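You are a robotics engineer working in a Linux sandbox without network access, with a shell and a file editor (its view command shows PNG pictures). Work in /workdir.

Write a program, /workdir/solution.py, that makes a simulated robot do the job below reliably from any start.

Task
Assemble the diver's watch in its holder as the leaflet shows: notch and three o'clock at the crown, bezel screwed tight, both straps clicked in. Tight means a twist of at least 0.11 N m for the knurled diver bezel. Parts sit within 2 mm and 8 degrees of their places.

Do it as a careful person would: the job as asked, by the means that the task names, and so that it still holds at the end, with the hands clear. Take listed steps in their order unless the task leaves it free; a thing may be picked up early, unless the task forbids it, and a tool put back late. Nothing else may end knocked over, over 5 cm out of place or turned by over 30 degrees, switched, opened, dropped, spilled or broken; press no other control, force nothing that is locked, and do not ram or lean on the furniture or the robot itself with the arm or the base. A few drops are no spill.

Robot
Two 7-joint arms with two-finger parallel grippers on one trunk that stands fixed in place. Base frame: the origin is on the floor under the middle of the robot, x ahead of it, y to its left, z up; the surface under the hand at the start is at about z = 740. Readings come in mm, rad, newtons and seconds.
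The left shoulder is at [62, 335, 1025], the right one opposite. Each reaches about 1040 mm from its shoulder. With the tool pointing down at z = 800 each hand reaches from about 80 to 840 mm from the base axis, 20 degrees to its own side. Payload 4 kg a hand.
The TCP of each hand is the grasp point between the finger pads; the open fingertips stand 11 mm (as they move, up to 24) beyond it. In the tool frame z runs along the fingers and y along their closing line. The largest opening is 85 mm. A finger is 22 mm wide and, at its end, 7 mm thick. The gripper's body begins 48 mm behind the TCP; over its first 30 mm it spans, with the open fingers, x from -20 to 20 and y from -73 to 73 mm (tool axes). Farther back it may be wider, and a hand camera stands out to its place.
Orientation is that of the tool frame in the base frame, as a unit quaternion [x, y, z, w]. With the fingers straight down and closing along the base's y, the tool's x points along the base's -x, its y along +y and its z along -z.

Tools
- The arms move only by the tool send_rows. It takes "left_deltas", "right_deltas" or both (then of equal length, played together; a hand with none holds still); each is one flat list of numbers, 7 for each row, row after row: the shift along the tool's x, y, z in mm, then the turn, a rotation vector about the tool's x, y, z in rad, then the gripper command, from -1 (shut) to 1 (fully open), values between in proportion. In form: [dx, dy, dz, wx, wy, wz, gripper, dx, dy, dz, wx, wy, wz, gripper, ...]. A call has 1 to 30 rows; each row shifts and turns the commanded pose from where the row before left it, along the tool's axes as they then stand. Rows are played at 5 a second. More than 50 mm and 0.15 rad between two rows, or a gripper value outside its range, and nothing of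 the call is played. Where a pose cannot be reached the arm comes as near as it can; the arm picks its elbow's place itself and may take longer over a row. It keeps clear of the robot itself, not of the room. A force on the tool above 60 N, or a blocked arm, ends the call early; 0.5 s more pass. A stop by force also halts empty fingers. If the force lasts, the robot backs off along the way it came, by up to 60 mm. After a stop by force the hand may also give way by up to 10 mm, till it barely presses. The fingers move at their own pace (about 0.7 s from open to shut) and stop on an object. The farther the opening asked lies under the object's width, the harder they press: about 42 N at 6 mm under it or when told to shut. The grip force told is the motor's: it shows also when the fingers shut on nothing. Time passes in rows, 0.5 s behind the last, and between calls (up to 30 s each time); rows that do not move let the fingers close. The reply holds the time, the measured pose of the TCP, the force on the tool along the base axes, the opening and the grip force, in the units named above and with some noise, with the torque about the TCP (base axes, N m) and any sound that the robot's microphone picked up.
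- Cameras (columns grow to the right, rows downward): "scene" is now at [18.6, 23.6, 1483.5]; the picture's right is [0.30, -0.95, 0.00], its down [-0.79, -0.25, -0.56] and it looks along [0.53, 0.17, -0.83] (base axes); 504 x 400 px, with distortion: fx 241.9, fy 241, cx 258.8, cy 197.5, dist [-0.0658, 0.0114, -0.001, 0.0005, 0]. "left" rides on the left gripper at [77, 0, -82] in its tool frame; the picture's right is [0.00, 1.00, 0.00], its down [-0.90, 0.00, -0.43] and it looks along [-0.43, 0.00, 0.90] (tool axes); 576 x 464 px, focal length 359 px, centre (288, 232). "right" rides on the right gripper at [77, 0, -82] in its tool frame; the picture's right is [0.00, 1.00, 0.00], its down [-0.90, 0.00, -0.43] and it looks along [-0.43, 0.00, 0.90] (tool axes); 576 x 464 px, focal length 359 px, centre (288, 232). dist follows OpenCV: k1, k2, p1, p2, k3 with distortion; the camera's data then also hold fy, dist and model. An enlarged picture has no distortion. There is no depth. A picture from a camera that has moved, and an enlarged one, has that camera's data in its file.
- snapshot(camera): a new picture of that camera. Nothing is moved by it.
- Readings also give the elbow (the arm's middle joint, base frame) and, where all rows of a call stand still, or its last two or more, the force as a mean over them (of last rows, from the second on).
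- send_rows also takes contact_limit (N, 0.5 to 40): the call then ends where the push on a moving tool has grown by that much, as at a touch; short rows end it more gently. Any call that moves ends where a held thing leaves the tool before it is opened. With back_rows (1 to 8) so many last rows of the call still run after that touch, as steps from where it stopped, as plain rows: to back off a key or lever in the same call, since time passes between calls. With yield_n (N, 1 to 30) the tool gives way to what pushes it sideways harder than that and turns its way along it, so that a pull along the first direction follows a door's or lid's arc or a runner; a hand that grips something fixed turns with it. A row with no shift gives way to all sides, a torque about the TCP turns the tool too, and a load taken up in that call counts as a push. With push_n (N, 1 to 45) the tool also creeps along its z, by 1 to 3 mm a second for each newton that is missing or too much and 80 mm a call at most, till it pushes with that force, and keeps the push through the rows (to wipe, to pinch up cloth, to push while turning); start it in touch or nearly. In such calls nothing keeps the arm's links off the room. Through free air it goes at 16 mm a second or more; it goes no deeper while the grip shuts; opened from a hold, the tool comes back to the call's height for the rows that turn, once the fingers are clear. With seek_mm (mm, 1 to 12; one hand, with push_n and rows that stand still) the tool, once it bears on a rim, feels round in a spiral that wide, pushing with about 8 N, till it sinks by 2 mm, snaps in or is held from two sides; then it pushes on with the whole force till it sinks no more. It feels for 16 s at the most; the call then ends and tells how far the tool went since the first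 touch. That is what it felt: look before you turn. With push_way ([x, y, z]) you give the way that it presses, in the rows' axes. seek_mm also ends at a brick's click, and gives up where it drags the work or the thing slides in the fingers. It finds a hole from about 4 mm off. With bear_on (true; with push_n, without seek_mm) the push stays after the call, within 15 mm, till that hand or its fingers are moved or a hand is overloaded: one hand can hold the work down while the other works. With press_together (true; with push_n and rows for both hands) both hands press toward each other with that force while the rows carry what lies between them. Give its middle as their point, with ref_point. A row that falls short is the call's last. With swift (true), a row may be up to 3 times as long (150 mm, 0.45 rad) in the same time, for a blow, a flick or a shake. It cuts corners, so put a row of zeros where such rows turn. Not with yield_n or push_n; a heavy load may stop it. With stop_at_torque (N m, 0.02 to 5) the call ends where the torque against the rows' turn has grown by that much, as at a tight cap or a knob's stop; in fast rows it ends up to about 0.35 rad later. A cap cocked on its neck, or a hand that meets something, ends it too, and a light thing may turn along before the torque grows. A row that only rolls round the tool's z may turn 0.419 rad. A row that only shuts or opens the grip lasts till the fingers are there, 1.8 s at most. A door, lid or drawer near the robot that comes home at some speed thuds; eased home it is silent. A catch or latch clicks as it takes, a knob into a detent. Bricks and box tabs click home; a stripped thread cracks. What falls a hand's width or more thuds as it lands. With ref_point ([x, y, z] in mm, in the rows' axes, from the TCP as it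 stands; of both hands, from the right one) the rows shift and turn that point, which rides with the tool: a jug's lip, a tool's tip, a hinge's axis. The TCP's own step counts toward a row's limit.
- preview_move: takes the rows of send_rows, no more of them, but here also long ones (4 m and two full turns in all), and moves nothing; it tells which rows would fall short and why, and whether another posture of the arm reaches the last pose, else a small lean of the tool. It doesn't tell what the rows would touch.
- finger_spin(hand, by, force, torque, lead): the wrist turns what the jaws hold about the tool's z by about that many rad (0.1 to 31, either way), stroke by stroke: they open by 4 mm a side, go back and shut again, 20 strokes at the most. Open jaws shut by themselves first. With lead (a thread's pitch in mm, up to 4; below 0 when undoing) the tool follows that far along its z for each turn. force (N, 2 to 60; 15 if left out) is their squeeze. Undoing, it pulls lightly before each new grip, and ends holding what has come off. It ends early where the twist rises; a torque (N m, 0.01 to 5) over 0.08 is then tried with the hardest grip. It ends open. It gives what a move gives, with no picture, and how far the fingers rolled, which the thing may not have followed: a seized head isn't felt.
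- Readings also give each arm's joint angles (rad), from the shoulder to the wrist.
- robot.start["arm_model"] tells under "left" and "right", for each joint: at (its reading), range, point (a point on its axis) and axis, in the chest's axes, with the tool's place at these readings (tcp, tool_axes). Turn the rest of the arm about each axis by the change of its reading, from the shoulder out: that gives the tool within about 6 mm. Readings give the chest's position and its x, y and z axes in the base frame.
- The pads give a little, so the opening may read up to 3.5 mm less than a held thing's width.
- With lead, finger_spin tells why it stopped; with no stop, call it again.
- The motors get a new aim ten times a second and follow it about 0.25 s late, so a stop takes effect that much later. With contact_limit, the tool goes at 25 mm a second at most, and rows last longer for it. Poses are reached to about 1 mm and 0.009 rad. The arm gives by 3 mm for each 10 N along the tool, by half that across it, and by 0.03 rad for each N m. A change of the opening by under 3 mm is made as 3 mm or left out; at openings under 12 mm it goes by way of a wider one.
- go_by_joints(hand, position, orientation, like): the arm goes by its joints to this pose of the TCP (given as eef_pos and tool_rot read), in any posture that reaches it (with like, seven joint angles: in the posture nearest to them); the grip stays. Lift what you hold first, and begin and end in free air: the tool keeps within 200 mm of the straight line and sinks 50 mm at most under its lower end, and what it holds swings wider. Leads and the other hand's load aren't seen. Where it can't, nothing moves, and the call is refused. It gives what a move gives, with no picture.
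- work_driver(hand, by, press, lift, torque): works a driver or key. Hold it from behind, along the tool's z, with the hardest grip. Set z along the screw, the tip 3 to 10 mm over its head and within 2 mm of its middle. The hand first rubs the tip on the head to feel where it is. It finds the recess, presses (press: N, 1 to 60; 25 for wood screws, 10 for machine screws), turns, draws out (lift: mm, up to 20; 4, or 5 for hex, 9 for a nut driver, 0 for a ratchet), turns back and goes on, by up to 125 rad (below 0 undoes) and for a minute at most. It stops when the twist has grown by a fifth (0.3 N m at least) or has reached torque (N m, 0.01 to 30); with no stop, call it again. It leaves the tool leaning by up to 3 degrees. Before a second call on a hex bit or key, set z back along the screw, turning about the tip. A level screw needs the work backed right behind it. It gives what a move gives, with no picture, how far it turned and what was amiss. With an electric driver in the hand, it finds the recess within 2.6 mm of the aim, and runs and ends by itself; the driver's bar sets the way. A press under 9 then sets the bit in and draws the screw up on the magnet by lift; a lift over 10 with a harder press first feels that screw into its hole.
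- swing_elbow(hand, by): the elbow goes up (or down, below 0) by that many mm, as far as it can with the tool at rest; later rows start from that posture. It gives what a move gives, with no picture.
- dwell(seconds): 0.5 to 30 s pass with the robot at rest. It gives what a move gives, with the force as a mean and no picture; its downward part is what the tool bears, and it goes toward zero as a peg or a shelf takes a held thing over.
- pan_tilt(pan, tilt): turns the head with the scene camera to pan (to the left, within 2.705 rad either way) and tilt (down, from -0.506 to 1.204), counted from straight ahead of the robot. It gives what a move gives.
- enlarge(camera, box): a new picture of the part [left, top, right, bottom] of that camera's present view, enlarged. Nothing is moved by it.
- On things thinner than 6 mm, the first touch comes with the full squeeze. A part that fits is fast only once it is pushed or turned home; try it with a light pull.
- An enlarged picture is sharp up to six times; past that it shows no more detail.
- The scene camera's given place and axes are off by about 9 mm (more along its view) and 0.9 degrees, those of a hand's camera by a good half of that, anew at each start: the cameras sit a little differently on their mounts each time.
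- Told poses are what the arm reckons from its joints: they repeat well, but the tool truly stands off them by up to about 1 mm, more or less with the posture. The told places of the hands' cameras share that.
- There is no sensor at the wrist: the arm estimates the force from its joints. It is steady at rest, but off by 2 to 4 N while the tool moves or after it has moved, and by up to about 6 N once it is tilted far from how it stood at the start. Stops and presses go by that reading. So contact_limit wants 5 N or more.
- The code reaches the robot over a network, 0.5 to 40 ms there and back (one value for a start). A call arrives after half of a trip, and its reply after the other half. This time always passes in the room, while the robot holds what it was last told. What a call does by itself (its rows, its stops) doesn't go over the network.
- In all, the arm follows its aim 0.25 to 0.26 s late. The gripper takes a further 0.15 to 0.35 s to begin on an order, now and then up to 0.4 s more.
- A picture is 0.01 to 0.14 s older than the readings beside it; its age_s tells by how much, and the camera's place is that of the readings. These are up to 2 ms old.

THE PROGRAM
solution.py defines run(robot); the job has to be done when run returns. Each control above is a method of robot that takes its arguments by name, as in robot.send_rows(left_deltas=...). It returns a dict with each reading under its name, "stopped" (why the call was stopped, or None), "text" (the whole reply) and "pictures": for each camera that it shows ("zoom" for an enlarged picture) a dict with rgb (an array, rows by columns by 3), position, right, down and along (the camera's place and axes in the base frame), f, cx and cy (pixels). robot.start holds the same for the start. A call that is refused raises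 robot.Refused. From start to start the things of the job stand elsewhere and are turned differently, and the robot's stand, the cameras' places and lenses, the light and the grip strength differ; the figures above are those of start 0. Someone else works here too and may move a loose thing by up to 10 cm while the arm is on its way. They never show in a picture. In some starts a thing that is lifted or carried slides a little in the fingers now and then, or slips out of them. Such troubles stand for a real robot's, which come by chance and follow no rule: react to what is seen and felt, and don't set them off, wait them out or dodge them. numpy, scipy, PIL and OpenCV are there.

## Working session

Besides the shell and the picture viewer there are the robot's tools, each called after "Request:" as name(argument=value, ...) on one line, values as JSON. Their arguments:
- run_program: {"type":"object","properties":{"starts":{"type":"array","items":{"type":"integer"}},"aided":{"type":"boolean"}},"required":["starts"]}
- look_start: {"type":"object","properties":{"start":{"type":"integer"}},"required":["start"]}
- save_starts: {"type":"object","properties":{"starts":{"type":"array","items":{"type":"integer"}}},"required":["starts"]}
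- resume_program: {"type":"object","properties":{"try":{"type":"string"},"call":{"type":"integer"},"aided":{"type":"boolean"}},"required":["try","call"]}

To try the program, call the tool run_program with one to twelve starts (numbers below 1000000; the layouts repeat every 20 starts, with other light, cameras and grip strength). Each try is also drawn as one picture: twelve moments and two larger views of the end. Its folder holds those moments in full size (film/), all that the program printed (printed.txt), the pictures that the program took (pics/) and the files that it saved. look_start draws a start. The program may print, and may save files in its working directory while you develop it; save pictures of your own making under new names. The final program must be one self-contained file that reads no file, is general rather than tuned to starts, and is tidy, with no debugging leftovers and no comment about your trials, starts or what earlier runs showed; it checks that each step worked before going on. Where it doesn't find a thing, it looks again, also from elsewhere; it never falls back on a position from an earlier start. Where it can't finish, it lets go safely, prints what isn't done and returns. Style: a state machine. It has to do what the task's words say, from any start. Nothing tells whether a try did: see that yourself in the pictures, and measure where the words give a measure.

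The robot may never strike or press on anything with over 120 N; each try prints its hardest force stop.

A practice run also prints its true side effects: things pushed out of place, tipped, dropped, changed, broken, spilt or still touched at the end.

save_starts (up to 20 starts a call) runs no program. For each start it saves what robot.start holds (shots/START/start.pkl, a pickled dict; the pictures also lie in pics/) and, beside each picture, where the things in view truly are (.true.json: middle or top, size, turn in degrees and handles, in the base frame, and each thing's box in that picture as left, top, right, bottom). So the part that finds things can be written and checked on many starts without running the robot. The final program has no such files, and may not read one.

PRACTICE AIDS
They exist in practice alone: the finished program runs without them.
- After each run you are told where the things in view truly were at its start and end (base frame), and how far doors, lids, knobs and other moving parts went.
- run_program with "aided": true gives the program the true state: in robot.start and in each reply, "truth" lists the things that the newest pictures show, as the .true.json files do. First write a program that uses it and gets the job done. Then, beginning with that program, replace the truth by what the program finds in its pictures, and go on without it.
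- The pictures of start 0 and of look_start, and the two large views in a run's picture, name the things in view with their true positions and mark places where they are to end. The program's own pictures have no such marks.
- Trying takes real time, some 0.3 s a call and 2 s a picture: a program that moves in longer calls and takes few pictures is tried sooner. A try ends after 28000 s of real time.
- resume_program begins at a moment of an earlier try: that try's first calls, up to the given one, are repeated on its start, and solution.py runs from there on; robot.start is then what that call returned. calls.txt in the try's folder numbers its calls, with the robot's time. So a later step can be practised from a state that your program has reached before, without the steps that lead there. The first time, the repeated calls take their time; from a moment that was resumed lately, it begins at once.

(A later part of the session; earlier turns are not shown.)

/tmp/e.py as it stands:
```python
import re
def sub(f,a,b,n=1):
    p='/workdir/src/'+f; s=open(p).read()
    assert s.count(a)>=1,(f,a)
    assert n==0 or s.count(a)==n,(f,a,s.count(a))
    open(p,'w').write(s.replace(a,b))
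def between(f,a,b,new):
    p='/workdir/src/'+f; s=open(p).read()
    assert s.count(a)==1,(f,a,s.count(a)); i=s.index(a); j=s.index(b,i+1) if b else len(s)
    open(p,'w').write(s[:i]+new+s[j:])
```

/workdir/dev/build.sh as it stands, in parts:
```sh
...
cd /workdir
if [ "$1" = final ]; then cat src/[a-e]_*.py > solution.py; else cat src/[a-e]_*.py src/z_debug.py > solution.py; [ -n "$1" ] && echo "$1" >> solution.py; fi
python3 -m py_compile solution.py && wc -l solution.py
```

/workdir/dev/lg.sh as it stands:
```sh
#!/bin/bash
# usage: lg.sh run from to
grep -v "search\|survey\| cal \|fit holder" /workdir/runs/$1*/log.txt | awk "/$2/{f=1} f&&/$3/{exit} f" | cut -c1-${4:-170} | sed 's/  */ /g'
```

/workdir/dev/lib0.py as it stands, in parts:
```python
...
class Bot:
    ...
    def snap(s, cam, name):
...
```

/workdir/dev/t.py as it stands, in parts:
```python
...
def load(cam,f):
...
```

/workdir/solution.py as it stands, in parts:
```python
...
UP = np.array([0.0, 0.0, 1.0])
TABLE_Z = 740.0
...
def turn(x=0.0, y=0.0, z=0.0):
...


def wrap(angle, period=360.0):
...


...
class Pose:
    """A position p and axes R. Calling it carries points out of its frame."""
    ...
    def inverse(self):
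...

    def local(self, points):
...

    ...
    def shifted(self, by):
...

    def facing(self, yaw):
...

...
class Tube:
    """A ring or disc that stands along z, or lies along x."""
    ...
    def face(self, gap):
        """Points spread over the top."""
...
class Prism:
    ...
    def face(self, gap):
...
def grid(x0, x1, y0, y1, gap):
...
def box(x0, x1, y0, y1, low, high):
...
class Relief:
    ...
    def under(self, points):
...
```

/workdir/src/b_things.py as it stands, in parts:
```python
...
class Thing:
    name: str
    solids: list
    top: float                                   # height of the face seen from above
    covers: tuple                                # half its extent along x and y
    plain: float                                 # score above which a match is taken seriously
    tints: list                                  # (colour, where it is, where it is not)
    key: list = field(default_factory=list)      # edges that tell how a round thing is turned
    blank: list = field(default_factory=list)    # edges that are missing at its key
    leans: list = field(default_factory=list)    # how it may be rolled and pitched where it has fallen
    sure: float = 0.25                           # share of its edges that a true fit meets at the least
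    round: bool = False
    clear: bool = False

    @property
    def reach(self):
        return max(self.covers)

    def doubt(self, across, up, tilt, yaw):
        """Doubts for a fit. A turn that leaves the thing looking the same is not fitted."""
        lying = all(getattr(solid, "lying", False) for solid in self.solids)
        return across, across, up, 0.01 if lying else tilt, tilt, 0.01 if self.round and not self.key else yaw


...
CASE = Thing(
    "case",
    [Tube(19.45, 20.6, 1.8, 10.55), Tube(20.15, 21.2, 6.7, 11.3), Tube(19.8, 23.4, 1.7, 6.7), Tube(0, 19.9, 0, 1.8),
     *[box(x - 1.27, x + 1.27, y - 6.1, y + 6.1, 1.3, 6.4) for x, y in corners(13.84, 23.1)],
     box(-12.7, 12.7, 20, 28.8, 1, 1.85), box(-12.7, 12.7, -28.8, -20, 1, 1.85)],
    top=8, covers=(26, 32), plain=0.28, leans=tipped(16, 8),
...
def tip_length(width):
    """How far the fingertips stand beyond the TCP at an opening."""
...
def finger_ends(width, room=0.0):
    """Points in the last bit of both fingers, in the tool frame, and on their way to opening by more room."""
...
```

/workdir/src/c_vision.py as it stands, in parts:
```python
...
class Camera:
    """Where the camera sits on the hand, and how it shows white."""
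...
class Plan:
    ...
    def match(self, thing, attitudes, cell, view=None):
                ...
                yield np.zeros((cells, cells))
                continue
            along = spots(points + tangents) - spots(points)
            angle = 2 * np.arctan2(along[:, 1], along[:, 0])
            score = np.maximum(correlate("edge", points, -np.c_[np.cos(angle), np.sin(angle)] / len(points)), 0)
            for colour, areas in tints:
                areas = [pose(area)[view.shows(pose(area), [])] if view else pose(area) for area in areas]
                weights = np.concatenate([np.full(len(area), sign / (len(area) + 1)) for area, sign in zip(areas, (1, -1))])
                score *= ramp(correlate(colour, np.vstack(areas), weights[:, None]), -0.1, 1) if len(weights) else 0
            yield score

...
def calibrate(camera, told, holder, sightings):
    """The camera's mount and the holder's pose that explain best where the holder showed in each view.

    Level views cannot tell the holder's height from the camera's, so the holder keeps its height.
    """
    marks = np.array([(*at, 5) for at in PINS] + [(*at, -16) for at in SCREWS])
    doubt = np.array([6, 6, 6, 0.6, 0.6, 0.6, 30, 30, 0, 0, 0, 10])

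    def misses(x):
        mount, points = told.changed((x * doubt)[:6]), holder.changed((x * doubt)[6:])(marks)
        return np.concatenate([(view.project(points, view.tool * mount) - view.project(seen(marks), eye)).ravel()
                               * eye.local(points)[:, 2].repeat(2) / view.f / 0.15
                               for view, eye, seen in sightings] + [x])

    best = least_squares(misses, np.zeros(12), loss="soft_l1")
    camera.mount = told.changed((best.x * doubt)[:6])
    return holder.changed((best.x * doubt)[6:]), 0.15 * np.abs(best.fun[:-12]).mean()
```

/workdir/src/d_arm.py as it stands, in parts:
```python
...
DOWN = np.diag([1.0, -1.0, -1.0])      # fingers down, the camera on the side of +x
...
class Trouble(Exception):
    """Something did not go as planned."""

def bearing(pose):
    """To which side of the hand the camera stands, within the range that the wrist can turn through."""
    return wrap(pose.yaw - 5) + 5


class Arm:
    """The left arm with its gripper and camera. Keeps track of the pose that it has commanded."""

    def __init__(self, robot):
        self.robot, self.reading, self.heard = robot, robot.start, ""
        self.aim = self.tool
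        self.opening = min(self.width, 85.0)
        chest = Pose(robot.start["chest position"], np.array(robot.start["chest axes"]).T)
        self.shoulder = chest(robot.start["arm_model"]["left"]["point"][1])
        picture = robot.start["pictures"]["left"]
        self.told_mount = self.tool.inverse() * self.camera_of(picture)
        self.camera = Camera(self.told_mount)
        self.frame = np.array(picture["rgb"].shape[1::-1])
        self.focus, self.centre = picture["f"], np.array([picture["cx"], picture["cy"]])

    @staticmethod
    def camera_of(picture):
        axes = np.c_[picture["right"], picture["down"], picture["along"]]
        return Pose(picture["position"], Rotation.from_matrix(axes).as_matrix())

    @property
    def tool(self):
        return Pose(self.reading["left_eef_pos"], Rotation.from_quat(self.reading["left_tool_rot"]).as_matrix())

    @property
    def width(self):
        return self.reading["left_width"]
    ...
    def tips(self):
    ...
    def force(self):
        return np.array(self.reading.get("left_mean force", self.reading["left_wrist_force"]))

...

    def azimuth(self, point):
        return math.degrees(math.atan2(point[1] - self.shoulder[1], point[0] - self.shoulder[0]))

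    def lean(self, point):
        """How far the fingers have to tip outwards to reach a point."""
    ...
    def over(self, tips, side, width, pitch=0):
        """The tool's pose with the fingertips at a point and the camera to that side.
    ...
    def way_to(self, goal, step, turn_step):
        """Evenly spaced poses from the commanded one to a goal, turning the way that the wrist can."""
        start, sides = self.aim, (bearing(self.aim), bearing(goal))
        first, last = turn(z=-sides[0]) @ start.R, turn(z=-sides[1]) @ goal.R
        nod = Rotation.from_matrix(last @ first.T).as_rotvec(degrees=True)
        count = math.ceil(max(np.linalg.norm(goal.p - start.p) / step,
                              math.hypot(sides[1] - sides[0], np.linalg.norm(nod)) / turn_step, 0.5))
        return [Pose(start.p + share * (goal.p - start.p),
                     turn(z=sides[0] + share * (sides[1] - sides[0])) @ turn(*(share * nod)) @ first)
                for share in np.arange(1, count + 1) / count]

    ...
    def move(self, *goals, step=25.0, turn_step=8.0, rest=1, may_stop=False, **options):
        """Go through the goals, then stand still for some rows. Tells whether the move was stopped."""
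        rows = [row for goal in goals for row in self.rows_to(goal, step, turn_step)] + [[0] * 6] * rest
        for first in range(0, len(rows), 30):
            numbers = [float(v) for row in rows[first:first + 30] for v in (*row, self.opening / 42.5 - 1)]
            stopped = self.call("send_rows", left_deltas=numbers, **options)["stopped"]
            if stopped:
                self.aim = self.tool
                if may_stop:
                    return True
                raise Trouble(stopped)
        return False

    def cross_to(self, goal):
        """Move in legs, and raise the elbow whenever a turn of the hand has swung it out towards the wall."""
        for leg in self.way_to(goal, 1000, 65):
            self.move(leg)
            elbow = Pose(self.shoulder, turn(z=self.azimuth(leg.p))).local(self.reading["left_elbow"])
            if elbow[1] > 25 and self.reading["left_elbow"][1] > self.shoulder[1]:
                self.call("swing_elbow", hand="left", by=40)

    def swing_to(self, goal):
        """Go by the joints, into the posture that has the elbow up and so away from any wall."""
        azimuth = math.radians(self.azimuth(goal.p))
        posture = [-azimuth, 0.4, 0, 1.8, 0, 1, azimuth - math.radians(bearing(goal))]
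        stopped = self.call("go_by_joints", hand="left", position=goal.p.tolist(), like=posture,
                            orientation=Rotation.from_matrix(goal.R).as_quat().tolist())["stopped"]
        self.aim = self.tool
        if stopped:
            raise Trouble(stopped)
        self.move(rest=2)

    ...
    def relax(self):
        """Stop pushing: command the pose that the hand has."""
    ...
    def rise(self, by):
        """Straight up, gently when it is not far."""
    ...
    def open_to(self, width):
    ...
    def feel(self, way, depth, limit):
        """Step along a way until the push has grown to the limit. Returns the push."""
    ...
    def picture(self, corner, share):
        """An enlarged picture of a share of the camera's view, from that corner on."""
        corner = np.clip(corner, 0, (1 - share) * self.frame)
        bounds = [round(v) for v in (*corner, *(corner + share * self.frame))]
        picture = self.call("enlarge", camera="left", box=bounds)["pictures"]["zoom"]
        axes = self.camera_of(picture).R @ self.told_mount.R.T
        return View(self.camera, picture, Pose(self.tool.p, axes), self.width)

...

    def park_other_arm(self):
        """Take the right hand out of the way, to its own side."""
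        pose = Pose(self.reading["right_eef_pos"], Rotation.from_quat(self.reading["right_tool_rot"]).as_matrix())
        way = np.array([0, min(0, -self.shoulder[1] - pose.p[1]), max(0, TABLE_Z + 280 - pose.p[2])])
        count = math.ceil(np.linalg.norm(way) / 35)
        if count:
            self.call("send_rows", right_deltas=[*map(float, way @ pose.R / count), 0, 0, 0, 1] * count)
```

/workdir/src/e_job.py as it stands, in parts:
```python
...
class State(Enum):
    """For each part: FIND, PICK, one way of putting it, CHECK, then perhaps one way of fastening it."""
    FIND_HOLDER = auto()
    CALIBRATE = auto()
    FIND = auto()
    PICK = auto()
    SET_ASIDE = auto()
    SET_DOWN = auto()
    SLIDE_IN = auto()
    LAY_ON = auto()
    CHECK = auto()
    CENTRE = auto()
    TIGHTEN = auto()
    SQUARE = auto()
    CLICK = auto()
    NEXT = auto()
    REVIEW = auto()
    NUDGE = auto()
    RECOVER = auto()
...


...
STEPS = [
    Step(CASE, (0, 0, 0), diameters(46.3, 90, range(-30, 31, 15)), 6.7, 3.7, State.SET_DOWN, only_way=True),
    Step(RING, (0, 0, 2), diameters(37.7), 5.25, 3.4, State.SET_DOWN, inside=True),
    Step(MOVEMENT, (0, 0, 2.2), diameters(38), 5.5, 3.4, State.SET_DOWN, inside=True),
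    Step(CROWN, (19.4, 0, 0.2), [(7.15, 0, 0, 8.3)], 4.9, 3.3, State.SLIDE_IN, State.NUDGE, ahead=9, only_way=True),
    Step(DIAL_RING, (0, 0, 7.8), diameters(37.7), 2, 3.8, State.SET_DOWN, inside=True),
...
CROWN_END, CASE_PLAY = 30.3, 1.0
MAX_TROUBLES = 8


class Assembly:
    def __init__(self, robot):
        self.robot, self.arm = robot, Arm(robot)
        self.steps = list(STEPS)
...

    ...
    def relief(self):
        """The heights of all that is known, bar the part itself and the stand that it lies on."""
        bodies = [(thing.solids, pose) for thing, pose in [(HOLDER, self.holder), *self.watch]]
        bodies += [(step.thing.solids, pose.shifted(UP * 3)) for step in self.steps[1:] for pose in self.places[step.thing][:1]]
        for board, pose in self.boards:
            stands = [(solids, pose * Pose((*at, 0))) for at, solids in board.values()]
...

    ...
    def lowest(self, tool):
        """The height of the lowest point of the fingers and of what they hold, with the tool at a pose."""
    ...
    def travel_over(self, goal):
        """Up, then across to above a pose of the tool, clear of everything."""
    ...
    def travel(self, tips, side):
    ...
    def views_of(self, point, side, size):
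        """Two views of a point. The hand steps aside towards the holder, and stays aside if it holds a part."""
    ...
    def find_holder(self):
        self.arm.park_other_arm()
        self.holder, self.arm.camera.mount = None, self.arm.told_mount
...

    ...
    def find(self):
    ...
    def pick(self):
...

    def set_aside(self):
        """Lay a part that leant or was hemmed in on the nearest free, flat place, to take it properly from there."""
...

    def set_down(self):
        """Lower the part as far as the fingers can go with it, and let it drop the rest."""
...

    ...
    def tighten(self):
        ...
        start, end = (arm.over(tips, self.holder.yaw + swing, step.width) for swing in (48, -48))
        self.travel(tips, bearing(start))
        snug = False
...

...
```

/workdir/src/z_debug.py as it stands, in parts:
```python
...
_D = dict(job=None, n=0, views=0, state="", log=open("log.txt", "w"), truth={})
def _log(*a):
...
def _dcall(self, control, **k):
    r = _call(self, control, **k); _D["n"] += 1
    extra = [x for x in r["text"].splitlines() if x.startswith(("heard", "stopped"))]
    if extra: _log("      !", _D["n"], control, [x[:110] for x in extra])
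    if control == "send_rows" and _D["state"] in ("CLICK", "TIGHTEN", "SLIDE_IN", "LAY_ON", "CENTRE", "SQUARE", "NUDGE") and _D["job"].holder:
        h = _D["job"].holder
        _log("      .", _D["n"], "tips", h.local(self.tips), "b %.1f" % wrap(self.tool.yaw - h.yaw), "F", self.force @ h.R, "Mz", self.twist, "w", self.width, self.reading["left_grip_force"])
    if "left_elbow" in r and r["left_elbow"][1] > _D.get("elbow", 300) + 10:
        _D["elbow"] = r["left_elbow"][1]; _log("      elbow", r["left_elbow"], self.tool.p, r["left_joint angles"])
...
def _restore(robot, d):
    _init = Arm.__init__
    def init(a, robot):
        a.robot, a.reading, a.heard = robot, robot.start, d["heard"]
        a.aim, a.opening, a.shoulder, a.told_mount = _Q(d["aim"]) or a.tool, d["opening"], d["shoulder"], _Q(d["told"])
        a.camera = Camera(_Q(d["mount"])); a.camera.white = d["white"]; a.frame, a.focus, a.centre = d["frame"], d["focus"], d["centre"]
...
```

```bash
cd /workdir; grep -n " cal \|TROUB\|fit holder" runs/038_start12/log.txt | head -24 | cut -c1-170; dev/lg.sh 038_start12 "DROP" "^GIVE" | head -30;  dev/lg.sh 038_start0 "DROP" "^SET_ASIDE movement call [3-9]" | grep -v "^ *fit\|land" | head -90
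```

```text
16:    fit holder [7] [-1.49  0.75  2.87] yaw 2.0 tilt 0.4 met 0.52 moved [ 1.17  3.35 10.87] [-0.14 -0.38 -0.99]
17:    fit holder [7] [-1.49  0.76  2.89] yaw 2.0 tilt 0.4 met 0.52 moved [0.28 1.66 2.89] [-0.14 -0.38 -0.99]
18:    fit holder [7] [-1.49  0.77  2.92] yaw 2.0 tilt 0.4 met 0.52 moved [ 0.22 -1.75 -5.08] [-0.13 -0.37 -0.99]
19:    cal [ 0.1  -1.09  2.52] [ 0.12 -0.31 -0.13] [417.07 154.11 762.  ] yaw -90.0 tilt 0.0 miss 0.01
20:    fit holder [8] [ 1.76 -8.48 -4.78] yaw -0.7 tilt 1.9 met 0.27 moved [0.05 0.95 3.22] [-1.84  0.46 -0.72]
21:    fit holder [8] [ 91.59 -94.02   1.35] yaw -3.3 tilt 0.4 met 0.02 moved [-0.92 -1.52  1.35] [ 0.26 -0.24 -0.26]
22:    fit holder [8] [ 92.23 -92.53   6.42] yaw -2.6 tilt 0.1 met 0.02 moved [-0.36  0.   -1.58] [-0.08  0.05  0.43]
23:    cal [   0.55 -297.41 -141.41] [-0.07  0.15 -1.27] [744.68 152.08 762.  ] yaw -88.8 tilt 0.0 miss 0.17
24:    fit holder [9] [ 90.66 -94.45  -8.  ] yaw -3.0 tilt 0.0 met 0.00 moved [0. 0. 0.] [0. 0. 0.]
25:    fit holder [9] [ 90.66 -94.45   0.  ] yaw -3.0 tilt 0.0 met 0.00 moved [0. 0. 0.] [0. 0. 0.]
26:    fit holder [9] [ 90.66 -94.45   8.  ] yaw -3.0 tilt 0.0 met 0.00 moved [0. 0. 0.] [0. 0. 0.]
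27:    fit holder [10] [13.98 -5.55 -9.8 ] yaw 0.1 tilt 1.7 met 0.16 moved [ 0.3 -1.  -1.8] [ 1.68  0.21 -2.87]
28:    fit holder [10] [-25.23   6.85   0.38] yaw -0.1 tilt 1.0 met 0.11 moved [-1.37  0.28  0.38] [-0.33 -0.92  2.89]
29:    fit holder [10] [ 90.66 -94.45   8.  ] yaw -3.0 tilt 0.0 met 0.00 moved [0. 0. 0.] [0. 0. 0.]
30:    fit holder [11] [ 90.66 -94.45  -8.  ] yaw -3.0 tilt 0.0 met 0.00 moved [0. 0. 0.] [0. 0. 0.]
31:    fit holder [11] [ 90.66 -94.45   0.  ] yaw -3.0 tilt 0.0 met 0.00 moved [0. 0. 0.] [0. 0. 0.]
32:    fit holder [11] [ 90.66 -94.45   8.  ] yaw -3.0 tilt 0.0 met 0.00 moved [0. 0. 0.] [0. 0. 0.]
33:    fit holder [12] [ 90.66 -94.45  -8.  ] yaw -3.0 tilt 0.0 met 0.00 moved [0. 0. 0.] [0. 0. 0.]
34:    fit holder [12] [ 90.66 -94.45   0.  ] yaw -3.0 tilt 0.0 met 0.00 moved [0. 0. 0.] [0. 0. 0.]
35:    fit holder [12] [ 90.66 -94.45   8.  ] yaw -3.0 tilt 0.0 met 0.00 moved [0. 0. 0.] [0. 0. 0.]
36:    fit holder [13] [ 90.66 -94.45  -8.  ] yaw -3.0 tilt 0.0 met 0.00 moved [0. 0. 0.] [0. 0. 0.]
37:    fit holder [13] [ 90.66 -94.45   0.  ] yaw -3.0 tilt 0.0 met 0.00 moved [0. 0. 0.] [0. 0. 0.]
38:    fit holder [13] [ 90.66 -94.45   8.  ] yaw -3.0 tilt 0.0 met 0.00 moved [0. 0. 0.] [0. 0. 0.]
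39:  TROUBLE Trouble('the views of the holder do not agree')
 DROP at row 4 of 8
 T steel diver case [469.0, 216.0, 749.0] 120.0 176 [741.0, 757.0]
 T steel diver case [469.0, 216.0, 749.0] 120.0 176 [742.0, 757.0]
 TROUBLE Trouble('dropped on purpose')
RECOVER case call 92 t 154 cpu 39 w 53.8/0.0 
 T steel diver case [469.0, 216.0, 749.0] 120.0 176 [742.0, 756.0]
FIND case call 93 t 155 cpu 39 w 53.8/0.0 holder [420.13 155.19 763.91] yaw -89.9 tilt 0.0
 fit case [36, 37] [-60.26 49.26 -13.53] yaw 30.4 tilt 4.2 met 0.20 moved [ 0.54 2.02 -0.7 ] [-3.44 2.35 0.6 ]
 fit case [36, 37] [-60.82 49.03 -17.84] yaw 28.9 tilt 4.7 met 0.23 moved [0.31 0.6 1.92] [-2.48 3.95 -0.97]
 fit case [36, 37] [-60.89 49.43 -16.95] yaw 29.9 tilt 7.7 met 0.21 moved [ 0.57 -0.5 0.17] [-4.54 -7.57 0.09]
 fit case [36, 37] [-61.11 49.24 -16.12] yaw 30.1 tilt 8.5 met 0.21 moved [ 0.08 -0.46 0.93] [-6.01 -4.61 2.7 ]
 fit case [36, 37] [-61.19 49.82 -16.99] yaw 30.4 tilt 11.9 met 0.20 moved [0.01 0.43 1.1 ] [-4.94 4.75 2.46]
 fit case [46, 47] [-60.42 48.47 -18.75] yaw 29.6 tilt 4.3 met 0.20 moved [0.07 0.13 1.24] [-2.47 3.55 -0.19]
 fit case [46, 47] [-61.03 49.44 -17.38] yaw 30.5 tilt 11.4 met 0.19 moved [ 0.47 -0.73 -0.81] [-2.14 -4.47 0.22]
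 fit case [46, 47] [-60.58 49.28 -17.15] yaw 29.8 tilt 7.4 met 0.21 moved [ 0.38 -0.71 0.21] [-5.34 -7.1 2.85]
 fit case [46, 47] [-60.34 48.45 -18.84] yaw 29.2 tilt 4.1 met 0.19 moved [0.57 0.39 2.21] [-2.52 3.26 -3.64]
 fit case [54, 55] [-60.05 48.59 -20.13] yaw 28.7 tilt 3.0 met 0.22 moved [0.83 0.42 0.7 ] [-2.68 1.39 -1.21]
 fit case [54, 55] [-61.02 49.56 -16.38] yaw 30.1 tilt 10.3 met 0.21 moved [ 0.44 -0.88 -0.22] [-2.38 -6.25 0.12]
 fit case [54, 55] [-60.85 49.24 -17.04] yaw 29.7 tilt 7.5 met 0.21 moved [ 0.4 -0.11 1.03] [-5.17 -7.18 2.82]
 fit case [54, 55] [-60.05 48.61 -20.17] yaw 28.7 tilt 2.9 met 0.22 moved [0.86 0.38 0.66] [-2.56 1.37 -4.16]
 fit case [62, 63] [-60.04 49.15 -13.91] yaw 30.6 tilt 4.2 met 0.19 moved [ 0.76 0.94 -3.31] [-3.89 1.6 3.69]
 fit case [62, 63] [-60. 48.87 -19.83] yaw 28.7 tilt 2.2 met 0.21 moved [ 0.85 0.18 -0.05] [-1.9 1.12 -1.15]
 fit case [62, 63] [-60.71 49.32 -17. ] yaw 30.0 tilt 7.5 met 0.21 moved [0.41 0.47 2.43] [-9.46 3.97 2.39]
 fit case [62, 63] [-61.05 49.75 -17.01] yaw 30.0 tilt 11.7 met 0.20 moved [0.29 0.59 2.13] [-5.1 4.13 -0.9 ]
 fit case [62, 63] [-60.67 49. -17.47] yaw 29.9 tilt 4.2 met 0.22 moved [ 0.62 -1.02 -0.24] [-8.73 -8.04 -0.15]
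 fit case [74, 75] [-60.34 49.51 -12.81] yaw 30.1 tilt 3.5 met 0.18 moved [ 0.88 1.72 -0.66] [-1.57 3.08 0.19]
 fit case [74, 75] [-60.61 49.2 -17.81] yaw 30.7 tilt 5.0 met 0.22 moved [0.41 0.49 1.98] [-3.29 3.74 0.91]
 fit case [74, 75] [-60.76 50.3 -16.81] yaw 30.1 tilt 10.6 met 0.20 moved [ 0.05 -0.6 -1.01] [-5.49 -0.67 3.47]
 fit case [74, 75] [-61.02 49.48 -16.1 ] yaw 30.3 tilt 9.2 met 0.21 moved [ 0.23 -0.56 0.22] [-6.29 -3.59 -0.21]
 fit case [74, 75] [-61.17 50.17 -16.87] yaw 30.7 tilt 12.6 met 0.21 moved [-0.42 -0.92 -1.25] [-4.51 5.14 -0.44]
 DROP at row 0 of 5
 T steel diver case [605.0, 235.0, 765.0] -99.0 0 [759.0, 770.0]
 TROUBLE Trouble('dropped on purpose')
RECOVER case call 61 t 98 cpu 27 w 54.1/0.0 
FIND case call 62 t 99 cpu 27 w 54.1/0.1 holder [520.17 154.97 764.01] yaw -89.9 tilt 0.0
 elbow [-56.1, 382.8, 1426.0] [ 346.8 249.9 1054. ] [0.387, -0.305, -0.059, 2.175, 0.223, 0.88, -0.557]
PICK case call 82 t 164 cpu 110 w 85.3/0.1 
 grip of 15 part [605.14 235.28 759.01] yaw -98.6 tilt 0.0 cost 0 side -9 tips [0. 0. 3.] pitch 0 grounded False proper True
 T steel diver case [605.0, 235.0, 765.0] -99.0 0 [759.0, 771.0]
SET_DOWN case call 90 t 176 cpu 110 w 46.3/16.1 
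 T steel diver case [605.0, 236.0, 790.0] -99.0 0 [784.0, 796.0]
 T steel diver case [519.0, 155.0, 792.0] -91.0 0 [786.0, 798.0]
 T steel diver case [520.0, 155.0, 778.0] -91.0 1 [772.0, 784.0]
 T steel diver case [520.0, 155.0, 770.0] -91.0 1 [764.0, 776.0]
 T steel diver case [520.0, 155.0, 771.0] -91.0 1 [764.0, 777.0]
 T steel diver case [521.0, 155.0, 770.0] -91.0 0 [764.0, 776.0]
 T steel diver case [521.0, 155.0, 770.0] -91.0 0 [764.0, 775.0]
CHECK case call 98 t 186 cpu 111 w 54.9/0.0 
NEXT case call 104 t 192 cpu 112 w 84.8/0.0 
FIND casing ring call 104 t 192 cpu 112 w 84.8/0.0 
 elbow [332.0, 412.1, 1334.8] [555.6 369.5 808. ] [-0.274, 0.747, -0.305, 1.637, 0.283, 0.803, 1.597]
PICK casing ring call 109 t 198 cpu 113 w 84.8/0.0 
 grip of 36 part [585.98 317.42 759.01] yaw -100.8 tilt 0.0 cost 0 side -101 tips [0. 0. 1.85] pitch 0 grounded False proper True
 T notched casing ring [586.0, 318.0, 762.0] -101.0 0 [760.0, 765.0]
SET_DOWN casing ring call 115 t 208 cpu 113 w 37.7/19.6 
 T notched casing ring [586.0, 318.0, 788.0] -101.0 0 [785.0, 790.0]
 DROP at row 3 of 8
 T notched casing ring [551.0, 232.0, 751.0] -95.0 0 [749.0, 754.0]
 TROUBLE Trouble('dropped on purpose')
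RECOVER casing ring call 118 t 212 cpu 113 w 46.0/0.0 
FIND casing ring call 119 t 213 cpu 113 w 46.0/0.0 
PICK casing ring call 137 t 247 cpu 132 w 84.8/0.1 
 grip of 13 part [551.3 231.59 749.01] yaw -95.2 tilt 0.0 cost 4 side -65 tips [0. 0. 1.85] pitch 0 grounded False proper True
SET_DOWN casing ring call 144 t 266 cpu 132 w 38.0/20.1 
 T notched casing ring [552.0, 232.0, 787.0] -95.0 0 [784.0, 789.0]
 T notched casing ring [520.0, 155.0, 788.0] -91.0 0 [785.0, 791.0]
 T notched casing ring [520.0, 154.0, 785.0] -90.0 1 [782.0, 788.0]
 T notched casing ring [520.0, 155.0, 777.0] -90.0 1 [774.0, 780.0]
 T notched casing ring [521.0, 155.0, 777.0] -90.0 1 [774.0, 780.0]
 T notched casing ring [521.0, 155.0, 768.0] -89.0 0 [766.0, 771.0]
CHECK casing ring call 152 t 274 cpu 132 w 46.0/0.1 
NEXT casing ring call 157 t 278 cpu 134 w 85.3/0.2 
FIND movement call 157 t 278 cpu 134 w 85.3/0.2 
PICK movement call 163 t 284 cpu 135 w 85.3/0.0 
 grip of 36 part [518.12 255.1 759.01] yaw -100.7 tilt 0.0 cost 0 side -101 tips [0. 0. 2.1] pitch 0 grounded False proper True
SET_DOWN movement call 170 t 295 cpu 135 w 38.0/20.1 
 T blue dial movement [518.0, 256.0, 787.0] -101.0 0 [784.0, 791.0]
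 DROP at row 2 of 5
 T blue dial movement [515.0, 197.0, 748.0] -98.0 21 [737.0, 760.0]
 TROUBLE Trouble('dropped on purpose')
RECOVER movement call 173 t 299 cpu 135 w 46.0/0.1 
FIND movement call 174 t 300 cpu 135 w 46.0/0.0 
PICK movement call 191 t 330 cpu 155 w 84.8/0.0 
 grip of 1 part [515.26 195.9 744.81] yaw -97.5 tilt 21.0 cost 65 side -97 tips [0.03 1.97 1.4 ] pitch 0 grounded True proper False
 T blue dial movement [515.0, 197.0, 748.0] -98.0 21 [737.0, 759.0]
SET_ASIDE movement call 199 t 350 cpu 155 w 38.0/20.3 
 T blue dial movement [515.0, 197.0, 793.0] -98.0 21 [782.0, 804.0]
 T orange dial ring [478.0, 339.0, 760.0] -101.0 0 [759.0, 761.0]
 T blue dial movement [514.0, 67.0, 794.0] -98.0 21 [783.0, 805.0]
 T blue dial movement [514.0, 67.0, 762.0] -98.0 21 [751.0, 773.0]
 T short diver strap [471.0, 80.0, 764.0] -100.0 14 [750.0, 777.0]
 T short diver strap [471.0, 80.0, 763.0] -100.0 13 [751.0, 776.0]
 T blue dial movement [514.0, 67.0, 760.0] -98.0 21 [749.0, 771.0]
 T short diver strap [471.0, 80.0, 764.0] -100.0 17 [749.0, 779.0]
 T blue dial movement [515.0, 66.0, 755.0] -93.0 10 [747.0, 762.0]
 T short diver strap [471.0, 80.0, 764.0] -99.0 17 [748.0, 780.0]
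FIND movement call 206 t 360 cpu 156 w 46.8/0.2 
 T blue dial movement [515.0, 66.0, 755.0] -93.0 11 [747.0, 763.0]
 T short diver strap [471.0, 80.0, 764.0] -99.0 17 [749.0, 780.0]
PICK movement call 211 t 364 cpu 165 w 84.8/0.2 
 grip of 36 part [514.25 65.56 752.03] yaw -92.8 tilt 11.1 cost 72 side -3 tips [1.05 0.1 1.46] pitch 0 grounded False proper False
 T blue dial movement [516.0, 65.0, 755.0] -93.0 10 [748.0, 762.0]
 T short diver strap [471.0, 80.0, 764.0] -102.0 16 [749.0, 779.0]
SET_ASIDE movement call 217 t 384 cpu 165 w 38.0/19.7 
 T blue dial movement [515.0, 66.0, 790.0] -93.0 11 [783.0, 797.0]
 T short diver strap [470.0, 80.0, 762.0] -102.0 0 [759.0, 764.0]
 T blue dial movement [516.0, 66.0, 791.0] -93.0 11 [783.0, 798.0]
 T blue dial movement [516.0, 66.0, 758.0] -93.0 11 [751.0, 766.0]
 T short diver strap [471.0, 80.0, 763.0] -102.0 11 [752.0, 774.0]
 T blue dial movement [516.0, 66.0, 759.0] -93.0 11 [751.0, 766.0]
 T short diver strap [471.0, 80.0, 763.0] -102.0 10 [752.0, 774.0]
 T blue dial movement [516.0, 66.0, 756.0] -93.0 11 [749.0, 764.0]
 T short diver strap [471.0, 80.0, 764.0] -102.0 14 [750.0, 777.0]
 T blue dial movement [516.0, 66.0, 755.0] -93.0 11 [748.0, 762.0]
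 T short diver strap [472.0, 80.0, 764.0] -102.0 16 [749.0, 779.0]
 T blue dial movement [516.0, 66.0, 755.0] -93.0 11 [748.0, 763.0]
 T short diver strap [472.0, 79.0, 764.0] -101.0 16 [749.0, 779.0]
 T blue dial movement [516.0, 65.0, 755.0] -93.0 10 [748.0, 762.0]
 T short diver strap [472.0, 80.0, 764.0] -103.0 16 [749.0, 779.0]
FIND movement call 225 t 395 cpu 166 w 46.8/0.0 
```

```bash
cd /workdir; cat > dev/j.py <<'E'
# exec: loads the dev build offline; job(run,state,step,nth) restores a job from a snapshot
import os,glob,pickle,sys,time
os.makedirs('/tmp/w',exist_ok=True); os.chdir('/tmp/w')
for f in sorted(glob.glob('/workdir/src/*.py')): exec(compile(open(f).read(),f,'exec'))
def snaps(run):
    out=[]
    with open(glob.glob(f'/workdir/runs/{run}*/snap.pkl')[0],'rb') as f:
        while True:
            try: out.append(pickle.load(f))
            except EOFError: return out
def job(run,state,step,nth=0,width=None):
    d=[x for x in snaps(run) if x['state']==state and x['step']==step][nth]
    class R: start={'left_eef_pos':d['aim'][0],'left_tool_rot':Rotation.from_matrix(d['aim'][1]).as_quat(),'left_width':width or d['opening']}
    return _restore(R,d)
E
cat > /tmp/a.py <<'E'
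exec(open('/workdir/dev/j.py').read())
j=job('038_start0','SET_ASIDE',2)
r=j.relief()
im=cv2.applyColorMap(np.uint8(np.clip((r.heights-740)*7,0,255)),cv2.COLORMAP_TURBO)[200:600,150:650][::-1,::-1]
print({t.name:[(p.p.round(),round(p.yaw)) for p in ps] for t,ps in j.places.items()})
d=pickle.load(open('/workdir/runs/038_start12/v008.pkl','rb'))
cv2.imwrite('/tmp/m.png',np.hstack([cv2.resize(im,(580,464)),d['rgb'][...,::-1]]))
E
python3 /tmp/a.py
```

```text
{'bezel': [(array([595., -13., 757.]), 0)], 'dial ring': [(array([479., 336., 762.]), 0)], 'long strap': [(array([457.,  12., 761.]), -100), (array([459.,  83., 761.]), -100)], 'short strap': [(array([470.,   8., 761.]), 80), (array([484.,  78., 761.]), -100)], 'movement': [(array([515., 196., 745.]), -98), (array([520., 155., 759.]), -91)], 'crown': [(array([743., 247., 759.]), 180), (array([730.,  86., 759.]), 172), (array([809., 251., 759.]), -112)], 'crystal': [(array([586., 312., 761.]), 0), (array([607., 234., 761.]), 0), (array([496.,  77., 761.]), 0)]}
```

View /tmp/m.png

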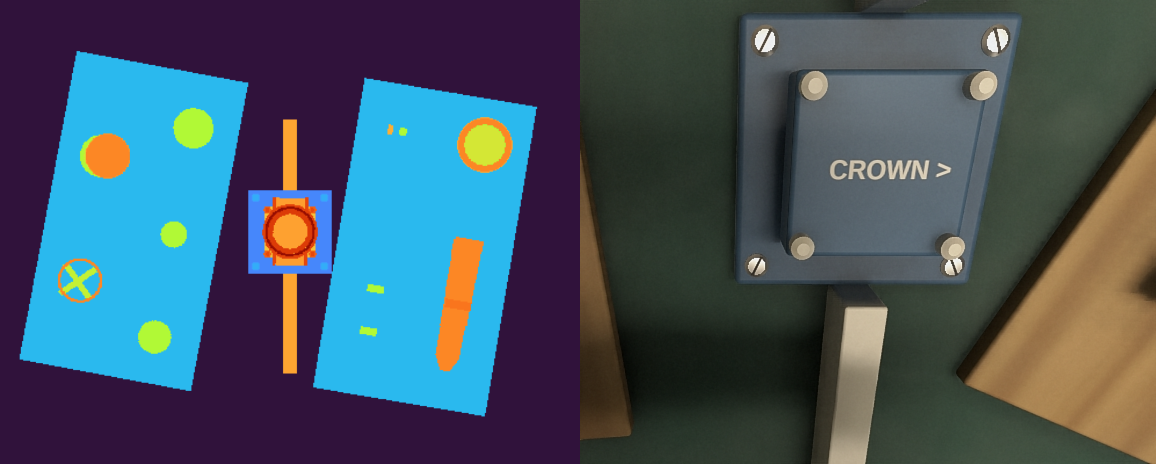

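```bash
cd /workdir; cat > /tmp/b.py <<'E'
exec(open('/tmp/e.py').read())
f='c_vision.py'
sub(f,"-0.1, 1) if len(weights) else 0","-0.1, 1) if len(areas[0]) else 0.5")
sub(f,'np.zeros(12), loss="soft_l1")','np.zeros(12), bounds=(-4, 4), loss="soft_l1")')
f='d_arm.py'
between(f,'class Arm:','    @staticmethod','''class Arm:
    """An arm with its gripper and camera. Keeps track of the pose that it has commanded."""

    def __init__(self, robot, hand):
        self.robot, self.hand, self.reading, self.heard = robot, hand, robot.start, ""
        self.aim = self.tool
        self.opening = min(self.width, 85.0)
        chest = Pose(robot.start["chest position"], np.array(robot.start["chest axes"]).T)
        self.shoulder = chest(robot.start["arm_model"][hand]["point"][1])
        picture = robot.start["pictures"][hand]
        self.told_mount = self.tool.inverse() * self.camera_of(picture)
        self.camera = Camera(self.told_mount)
        self.frame = np.array(picture["rgb"].shape[1::-1])
        self.focus, self.centre = picture["f"], np.array([picture["cx"], picture["cy"]])

    def read(self, name):
        return self.reading.get(f"{self.hand}_{name}")

''')
p='/workdir/src/'+f; s=open(p).read()
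s=s.replace('self.reading.get("left_mean force", self.reading["left_wrist_force"])','self.read("mean force") or self.read("wrist_force")')
s=re.sub(r'self\.reading\["left_([a-z_ ]+)"\]',r'self.read("\1")',s)
s=s.replace('hand="left"','hand=self.hand').replace('camera="left"','camera=self.hand').replace('left_deltas=numbers, **options','**{f"{self.hand}_deltas": numbers}, **options')
s=s.replace('''elbow[1] > 25 and self.read("elbow")[1] > self.shoulder[1]:''','''elbow[1] > 25 and self.read("elbow")[1] > self.shoulder[1] > 0:''')
open(p,'w').write(s)
between(f,'    def park_other_arm','','''    def park(self):
        """Up and out of the other hand's way, to its own side."""
        self.rise(TABLE_Z + 260 - self.tips[2])
        self.cross_to(Pose([self.aim.p[0], 1.15 * self.shoulder[1], self.aim.p[2]], self.aim.R))


''')
f='e_job.py'
sub(f,"self.robot, self.arm = robot, Arm(robot)",'self.robot, self.arm, self.helper = robot, Arm(robot, "left"), Arm(robot, "right")')
sub(f,"self.arm.park_other_arm()","self.helper.park()")
sub(f,"    SET_ASIDE = auto()\n","    SET_ASIDE = auto()\n    TURN_OVER = auto()\n")
between(f,'    def set_aside(self','    def set_down','''    def free_spot(self, arm, tool, part, ys):
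        """The nearest place with a y in that range where a part so held can lie flat and be taken again."""
        step, relief = self.steps[0], self.relief()
        (x, y, _, width), (half_x, half_y), flat = step.waists[0], np.add(step.thing.covers, 5), Pose(R=turn(z=part.yaw))
        needed = np.r_[flat(box(-half_x, half_x, -half_y, half_y, 0, 0).face(2)),
                       flat(Tube(0, width / 2 + 20, 0, 0, (x, y)).face(2)), tool(finger_ends(arm.width, 12)) - part.p]
        x, y = grid(self.holder.p[0] - 110, self.holder.p[0] + 130, *ys, 6)
        heights = relief.under(np.c_[x, y][:, None] + needed[:, :2])
        spots = np.c_[x, y, heights.max(1)]
        costs = np.linalg.norm(spots - part.p, axis=1) + [20 * self.arm.lean(spot) for spot in spots]
        return Pose(spots[np.argmin(costs + 1000 * np.ptp(heights, axis=1))], flat.R)

    def lay_down(self, arm, spot):
        """From above a spot, lower what the hand holds until it bears on it, and let go."""
        arm.feel(-UP, arm.tips[2] - spot.p[2], 2.5)
        arm.relax()
        arm.open_to(arm.width + 9)
        self.places[self.steps[0].thing] = [spot]

    def set_aside(self):
        """Lay a part that leant or was hemmed in on a free place, to take it properly from there."""
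        arm = self.arm
        spot = self.free_spot(arm, self.grip.tool, self.part, self.holder.p[1] + np.array([-200, 220]))
        goal = self.grip.tool.shifted(spot.p - self.part.p)
        goal = goal.shifted(UP * (spot.p[2] + 4 - self.lowest(goal)))
        self.travel_over(goal)
        arm.move(goal, step=5, contact_limit=8)
        self.lay_down(arm, spot)
        self.held = None
        if self.tries[State.SET_ASIDE] > 2:
            raise Trouble("it does not come to lie flat")
        return State.FIND

    def turn_over(self):
        """Hold the part out to the other hand, which takes it from the far side and lays it down right way up."""
        arm, helper, step = self.arm, self.helper, self.steps[0]
        upright = self.held * Pose((0, 0, step.thing.height), turn(y=180))
        fingers_at = upright.local(arm.tool.local(arm.tips))
        across = upright.R[1]
        if step.thing.reach < 40:
            x, y, side, width = 0, 0, math.degrees(math.atan2(across[1], across[0])), step.width
        else:
            x, y, side, width = max(step.waists, key=lambda waist: abs(waist[1] - fingers_at[1]))
        options = []
        for half_turn in (0, 180):
            taking = Pose((x, y, step.brim - step.depth - 1), turn(z=side + half_turn) @ DOWN) * Pose((0, 0, -tip_length(width)))
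            options.append(taking)
        giving = Pose(MEETING, turn(z=-90) @ turn(y=-90) @ DOWN @ turn(z=_ROLL)) * Pose((0, 0, -tip_length(arm.width)))
        taking = max(options, key=lambda taking: (giving * upright * taking).R[2, 0])
        helper.opening = width + 12
        helper.swing_to(helper.over(MEETING + np.array([0, -150, 60]), 90, 0))
        self.travel_over(arm.over(MEETING + np.array([0, 60, 0]), -90, 0))
        arm.cross_to(giving)
        goal = arm.tool * upright * taking
        helper.cross_to(goal * Pose((0, 0, -50)))
        helper.move(goal * Pose((0, 0, -15)), step=10)
        helper.move(goal, step=4, may_stop=True, contact_limit=8)
        helper.open_to(width - step.squeeze - 2)
        if not helper.holds:
            raise Trouble("the other hand did not get hold of it")
        arm.open_to(arm.width + 12)
        self.held = None
        arm.move(arm.aim * Pose((0, 0, -60)), step=10)
        arm.cross_to(arm.over(MEETING + np.array([0, 280, 60]), -90, 0))
        part = Pose(MEETING, turn(z=self.holder.yaw))
        tool = part * taking
        if step.thing.round:
            part = part.facing(part.yaw + 45 - tool.yaw)
        elif abs(wrap(tool.yaw - 45)) > 90:
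            part = part.facing(part.yaw + 180)
        spot = self.free_spot(helper, part * taking, part, (-100, 100))
        helper.cross_to(spot.shifted(UP * 70) * taking)
        helper.move(spot.shifted(UP * 8) * taking, step=8, contact_limit=8)
        self.lay_down(helper, spot)
        helper.park()
        return State.FIND

''')
sub(f,"MAX_TROUBLES = 8","MAX_TROUBLES = 8\nMEETING = np.array([450.0, 0.0, TABLE_Z + 130])     # where the hands meet\n_ROLL = 45")
sub('b_things.py','''    def doubt(self''','''    @property
    def height(self):
        return max(solid.high for solid in self.solids)

    def doubt(self''')
sub(f,'''        bodies += [(step.thing.solids, pose.shifted(UP * 3)) for step in self.steps[1:] for pose in self.places[step.thing][:1]]
''','''        bodies += [([box(-x, x, -y, y, 0, 12)], pose) for step in self.steps[1:]
                   for (x, y), pose in zip([step.thing.covers], self.places[step.thing])]
''')
f='z_debug.py'
sub(f,'''    def init(a, robot):
        a.robot, a.reading, a.heard = robot, robot.start, d["heard"]
''','''    def init(a, robot, hand):
        a.robot, a.hand, a.reading, a.heard = robot, hand, robot.start, d["heard"]
        if hand == "right":
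            a.shoulder = d["shoulder"] * [1, -1, 1]
            if "right_eef_pos" in robot.start: a.aim, a.opening = a.tool, min(85, a.width)
            return
''')
sub(f,'''"w", self.width, self.reading["left_grip_force"])
    if''','''"w", self.width, self.read("grip_force"))
    if control == "send_rows" and _D["state"] == "TURN_OVER":
        _log("      .", _D["n"], self.hand, "tips", self.tips, "z", self.tool.R[:, 2], "off %.1f" % np.linalg.norm(self.tool.p - self.aim.p), "F", self.force, "w", self.width, self.read("grip_force"), self.read("joint angles"))
    if''')
E
python3 /tmp/b.py; tail -c 300 src/d_arm.py; dev/build.sh "$(python3 dev/res.py 038_start0 FIND 1)"; cat > /tmp/x.py <<'E'
def run(robot):
    j=_restore(robot,_D["snap"]); arm=j.arm
    for n in (1,6,8):
        j.steps=STEPS[n:]; j.case=j.holder
        Assembly.watch=property(lambda s:[(CASE,s.holder)])
        j.find(); j.pick(); j.turn_over()
        j.views_of(j.places[j.step.thing][0].p,-90,2*j.step.thing.reach+30)
E
cat /tmp/x.py >> solution.py
```

```text
elf.over([*eye[:2], TABLE_Z + 180], 0, 85))
        return views

    def park(self):
        """Up and out of the other hand's way, to its own side."""
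        self.rise(TABLE_Z + 260 - self.tips[2])
        self.cross_to(Pose([self.aim.p[0], 1.15 * self.shoulder[1], self.aim.p[2]], self.aim.R))


1738 solution.pycall 104
```

Request:
resume_program(try="038_start0", call=104, aided=true)

```text
start 0: the program crashed; ended at 226 s after 20 calls; force stops 0; side effects: pw spacer is still touched; picture: runs/039_start0/film.png
truly, at the start (base frame, mm): steel diver case middle [610.0, 238.0, 765.0], turned -101.0 degrees; notched casing ring middle [586.0, 318.0, 761.0], turned -101.0 degrees; blue dial movement middle [518.0, 255.0, 763.0], turned -101.0 degrees; stemmed diver crown middle [607.0, 64.0, 763.0], turned -99.0 degrees; orange dial ring middle [478.0, 338.0, 760.0], turned -101.0 degrees; knurled diver bezel middle [595.0, -12.0, 763.0], turned -99.0 degrees; short diver strap middle [470.0, 81.0, 762.0], turned -99.0 degrees; long diver strap middle [456.0, 10.0, 761.0], turned -99.0 degrees; case parts board middle [530.0, 290.0, 750.0], turned -101.0 degrees; strap parts board middle [507.0, 38.0, 752.0], turned -99.0 degrees; clock battery middle [407.0, -227.0, 761.0], turned -90.0 degrees; blue dial pan middle [570.0, -330.0, 760.0], turned -90.0 degrees; rubber shaft washer middle [407.0, -305.0, 760.0], turned -90.0 degrees; dial rest middle [570.0, -330.0, 746.0], turned -90.0 degrees; leaflet middle [833.0, 199.0, 873.0], turned -95.0 degrees; washer board middle [407.0, -315.0, 750.0], turned -90.0 degrees
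truly, at the end (base frame, mm): steel diver case middle [521.0, 155.0, 770.0], turned -91.0 degrees; notched casing ring middle [454.0, 58.0, 869.0], turned -6.0 degrees; blue dial movement middle [518.0, 255.0, 763.0], turned -101.0 degrees; orange dial ring middle [478.0, 338.0, 760.0], turned -101.0 degrees; long diver strap middle [456.0, 10.0, 761.0], turned -99.0 degrees; strap parts board middle [507.0, 38.0, 752.0], turned -99.0 degrees; clock battery middle [407.0, -227.0, 761.0], turned -90.0 degrees; rubber shaft washer middle [407.0, -305.0, 760.0], turned -90.0 degrees; washer board middle [407.0, -315.0, 750.0], turned -90.0 degrees; brass shaft washer middle [407.0, -360.0, 760.0], turned -90.0 degrees; case parts board middle [530.0, 290.0, 750.0], turned -101.0 degrees; blue dial pan middle [570.0, -330.0, 760.0], turned -90.0 degrees; knurled shaft nut middle [407.0, -415.0, 762.0], turned -90.0 degrees; leaflet middle [833.0, 199.0, 873.0], turned -95.0 degrees; wooden clock case middle [579.0, -515.0, 751.0], turned -90.0 degrees
Traceback (most recent call last):
  File "solution.py", line 1744, in run
    j.find(); j.pick(); j.turn_over()
                        ~~~~~~~~~~~^^
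  File "solution.py", line 1711, in g
    try: return f(self)
                ~^^^^^^
  File "solution.py", line 1362, in turn_over
    arm.cross_to(giving)
    ~~~~~~~~~~~~^^^^^^^^
  File "solution.py", line 831, in cross_to
    self.move(leg)
    ~~~~~~~~~^^^^^
  File "solution.py", line 820, in move
    stopped = self.call("send_rows", **{f"{self.hand}_deltas": numbers}, **options)["stopped"]
              ~~~~~~~~~^^^^^^^^^^^^^^^^^^^^^^^^^^^^^^^^^^^^^^^^^^^^^^^^^^^^^^^^^^^^
  File "solution.py", line 1620, in _dcall
    r = _call(self, control, **k); _D["n"] += 1
  File "solution.py", line 774, in call
    reply = getattr(self.robot, control)(**arguments)
Refused: row 1 steps farther than a row can; nothing moved
```

```bash
cd /workdir; dev/lg.sh 039 "^TURN" "^PICK bezel" 200
```

```text
TURN_OVER casing ring call 116 t 208 cpu 1 w 37.7/20.4 
 T notched casing ring [586.0, 318.0, 761.0] -101.0 0 [759.0, 764.0]
 . 118 right tips [ 449.8 -149.96 933.56] z [ 0. -0. -1.] off 0.1 F [-0.21 -1.79 -1.11] w 50.4 0.2 [-0.342, 0.866, -1.477, 1.674, 0.873, 1.433, 0.326]
 . 119 left tips [585.59 317.66 787.13] z [ 0. -0. -1.] off 1.1 F [ 0.9 -1.1 -0.9] w 37.7 20.0 [-0.044, 0.768, -0.105, 1.536, 0.094, 0.84, 1.663]
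 T notched casing ring [586.0, 318.0, 788.0] -101.0 0 [785.0, 790.0]
 . 120 left tips [449.47 60.47 872.93] z [-0. -0. -1.] off 1.8 F [0.3 1.4 0.2] w 37.7 20.2 [0.557, 0.543, -0.068, 1.641, 0.04, 0.958, 0.935]
 T notched casing ring [450.0, 61.0, 873.0] -90.0 0 [871.0, 876.0]
 . 121 left tips [454.9 56.5 869.87] z [ 0.26 0.18 -0.95] off 2.4 F [ 1.3 -0.5 0.6] w 37.7 20.7 [1.105, 0.552, 0.424, 1.749, 0.129, 0.815, -0.326]
 T notched casing ring [455.0, 57.0, 870.0] -30.0 18 [860.0, 880.0]
 . 122 left tips [454.49 58.1 868.61] z [ 0.22 0.38 -0.9 ] off 6.5 F [-0.6 -1.2 0.6] w 37.7 20.1 [1.25, 0.717, 0.6, 1.567, 0.07, 1.054, -0.738]
 T notched casing ring [454.0, 58.0, 869.0] -5.0 26 [856.0, 882.0]
 . 123 left tips [454.5 57.95 868.5 ] z [ 0.22 0.38 -0.9 ] off 15.1 F [-0.7 -1. 0.6] w 37.7 20.4 [1.248, 0.717, 0.599, 1.569, 0.072, 1.054, -0.737]
 T notched casing ring [454.0, 58.0, 869.0] -6.0 26 [856.0, 882.0]
 TROUBLE Refused('row 1 steps farther than a row can; nothing moved')
```

```bash
cd /workdir; tail -4 runs/039*/calls.txt | cut -c1-400; cat > /tmp/b.py <<'E'
exec(open('/tmp/e.py').read())
f='d_arm.py'
between(f,'def bearing(pose)','class Arm:','')
sub(f,'''    def azimuth(self''','''    def bearing(self, pose):
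        """To which side of the hand the camera stands, within the range that the wrist can turn through."""
        middle = 5 if self.hand == "left" else 50
        return wrap(pose.yaw - middle) + middle

    def azimuth(self''')
sub(f,"(bearing(self.aim), bearing(goal))","(self.bearing(self.aim), self.bearing(goal))")
sub(f,"radians(bearing(goal))","radians(self.bearing(goal))")
sub(f,"math.hypot(sides[1] - sides[0], np.linalg.norm(nod)) / turn_step","(abs(sides[1] - sides[0]) + np.linalg.norm(nod)) / turn_step")
f='e_job.py'
sub(f,"self.travel(tips, bearing(start))","self.travel(tips, start.yaw)")
sub(f,"_ROLL = 45","_ROLL = -45")
sub(f,'''        helper.swing_to(helper.over(MEETING + np.array([0, -150, 60]), 90, 0))
        self.travel_over(arm.over(MEETING + np.array([0, 60, 0]), -90, 0))
''','''        self.travel_over(arm.over(MEETING + np.array([0, 60, 0]), 0, 0))
''')
sub(f,'''        helper.cross_to(goal * Pose((0, 0, -50)))
''','''        helper.swing_to(helper.over(MEETING + np.array([0, -280, 60]), helper.bearing(goal), 0))
        helper.cross_to(goal * Pose((0, 0, -120)))
''')
sub(f,"np.array([0, 280, 60]), -90, 0))","np.array([0, 280, 60]), 0, 0))")
sub('z_debug.py','''if x.startswith(("heard", "stopped"))]''','''if x.startswith(("heard", "stopped")) or _D["state"] == "TURN_OVER" and not x.startswith(("left_", "right_", "time", "chest", "head", "truth", "pic"))]''')
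sub('z_debug.py',"[x[:110] for x in extra]","[x[:160] for x in extra]")
E
python3 /tmp/b.py; dev/build.sh "$(python3 dev/res.py 038_start0 FIND 1)"; cat /tmp/x.py >> solution.py
```

```text
120 222.1 s send_rows
121 224.4 s send_rows
122 225.7 s send_rows
123 226.4 s send_rows
1738 solution.pycall 104
```

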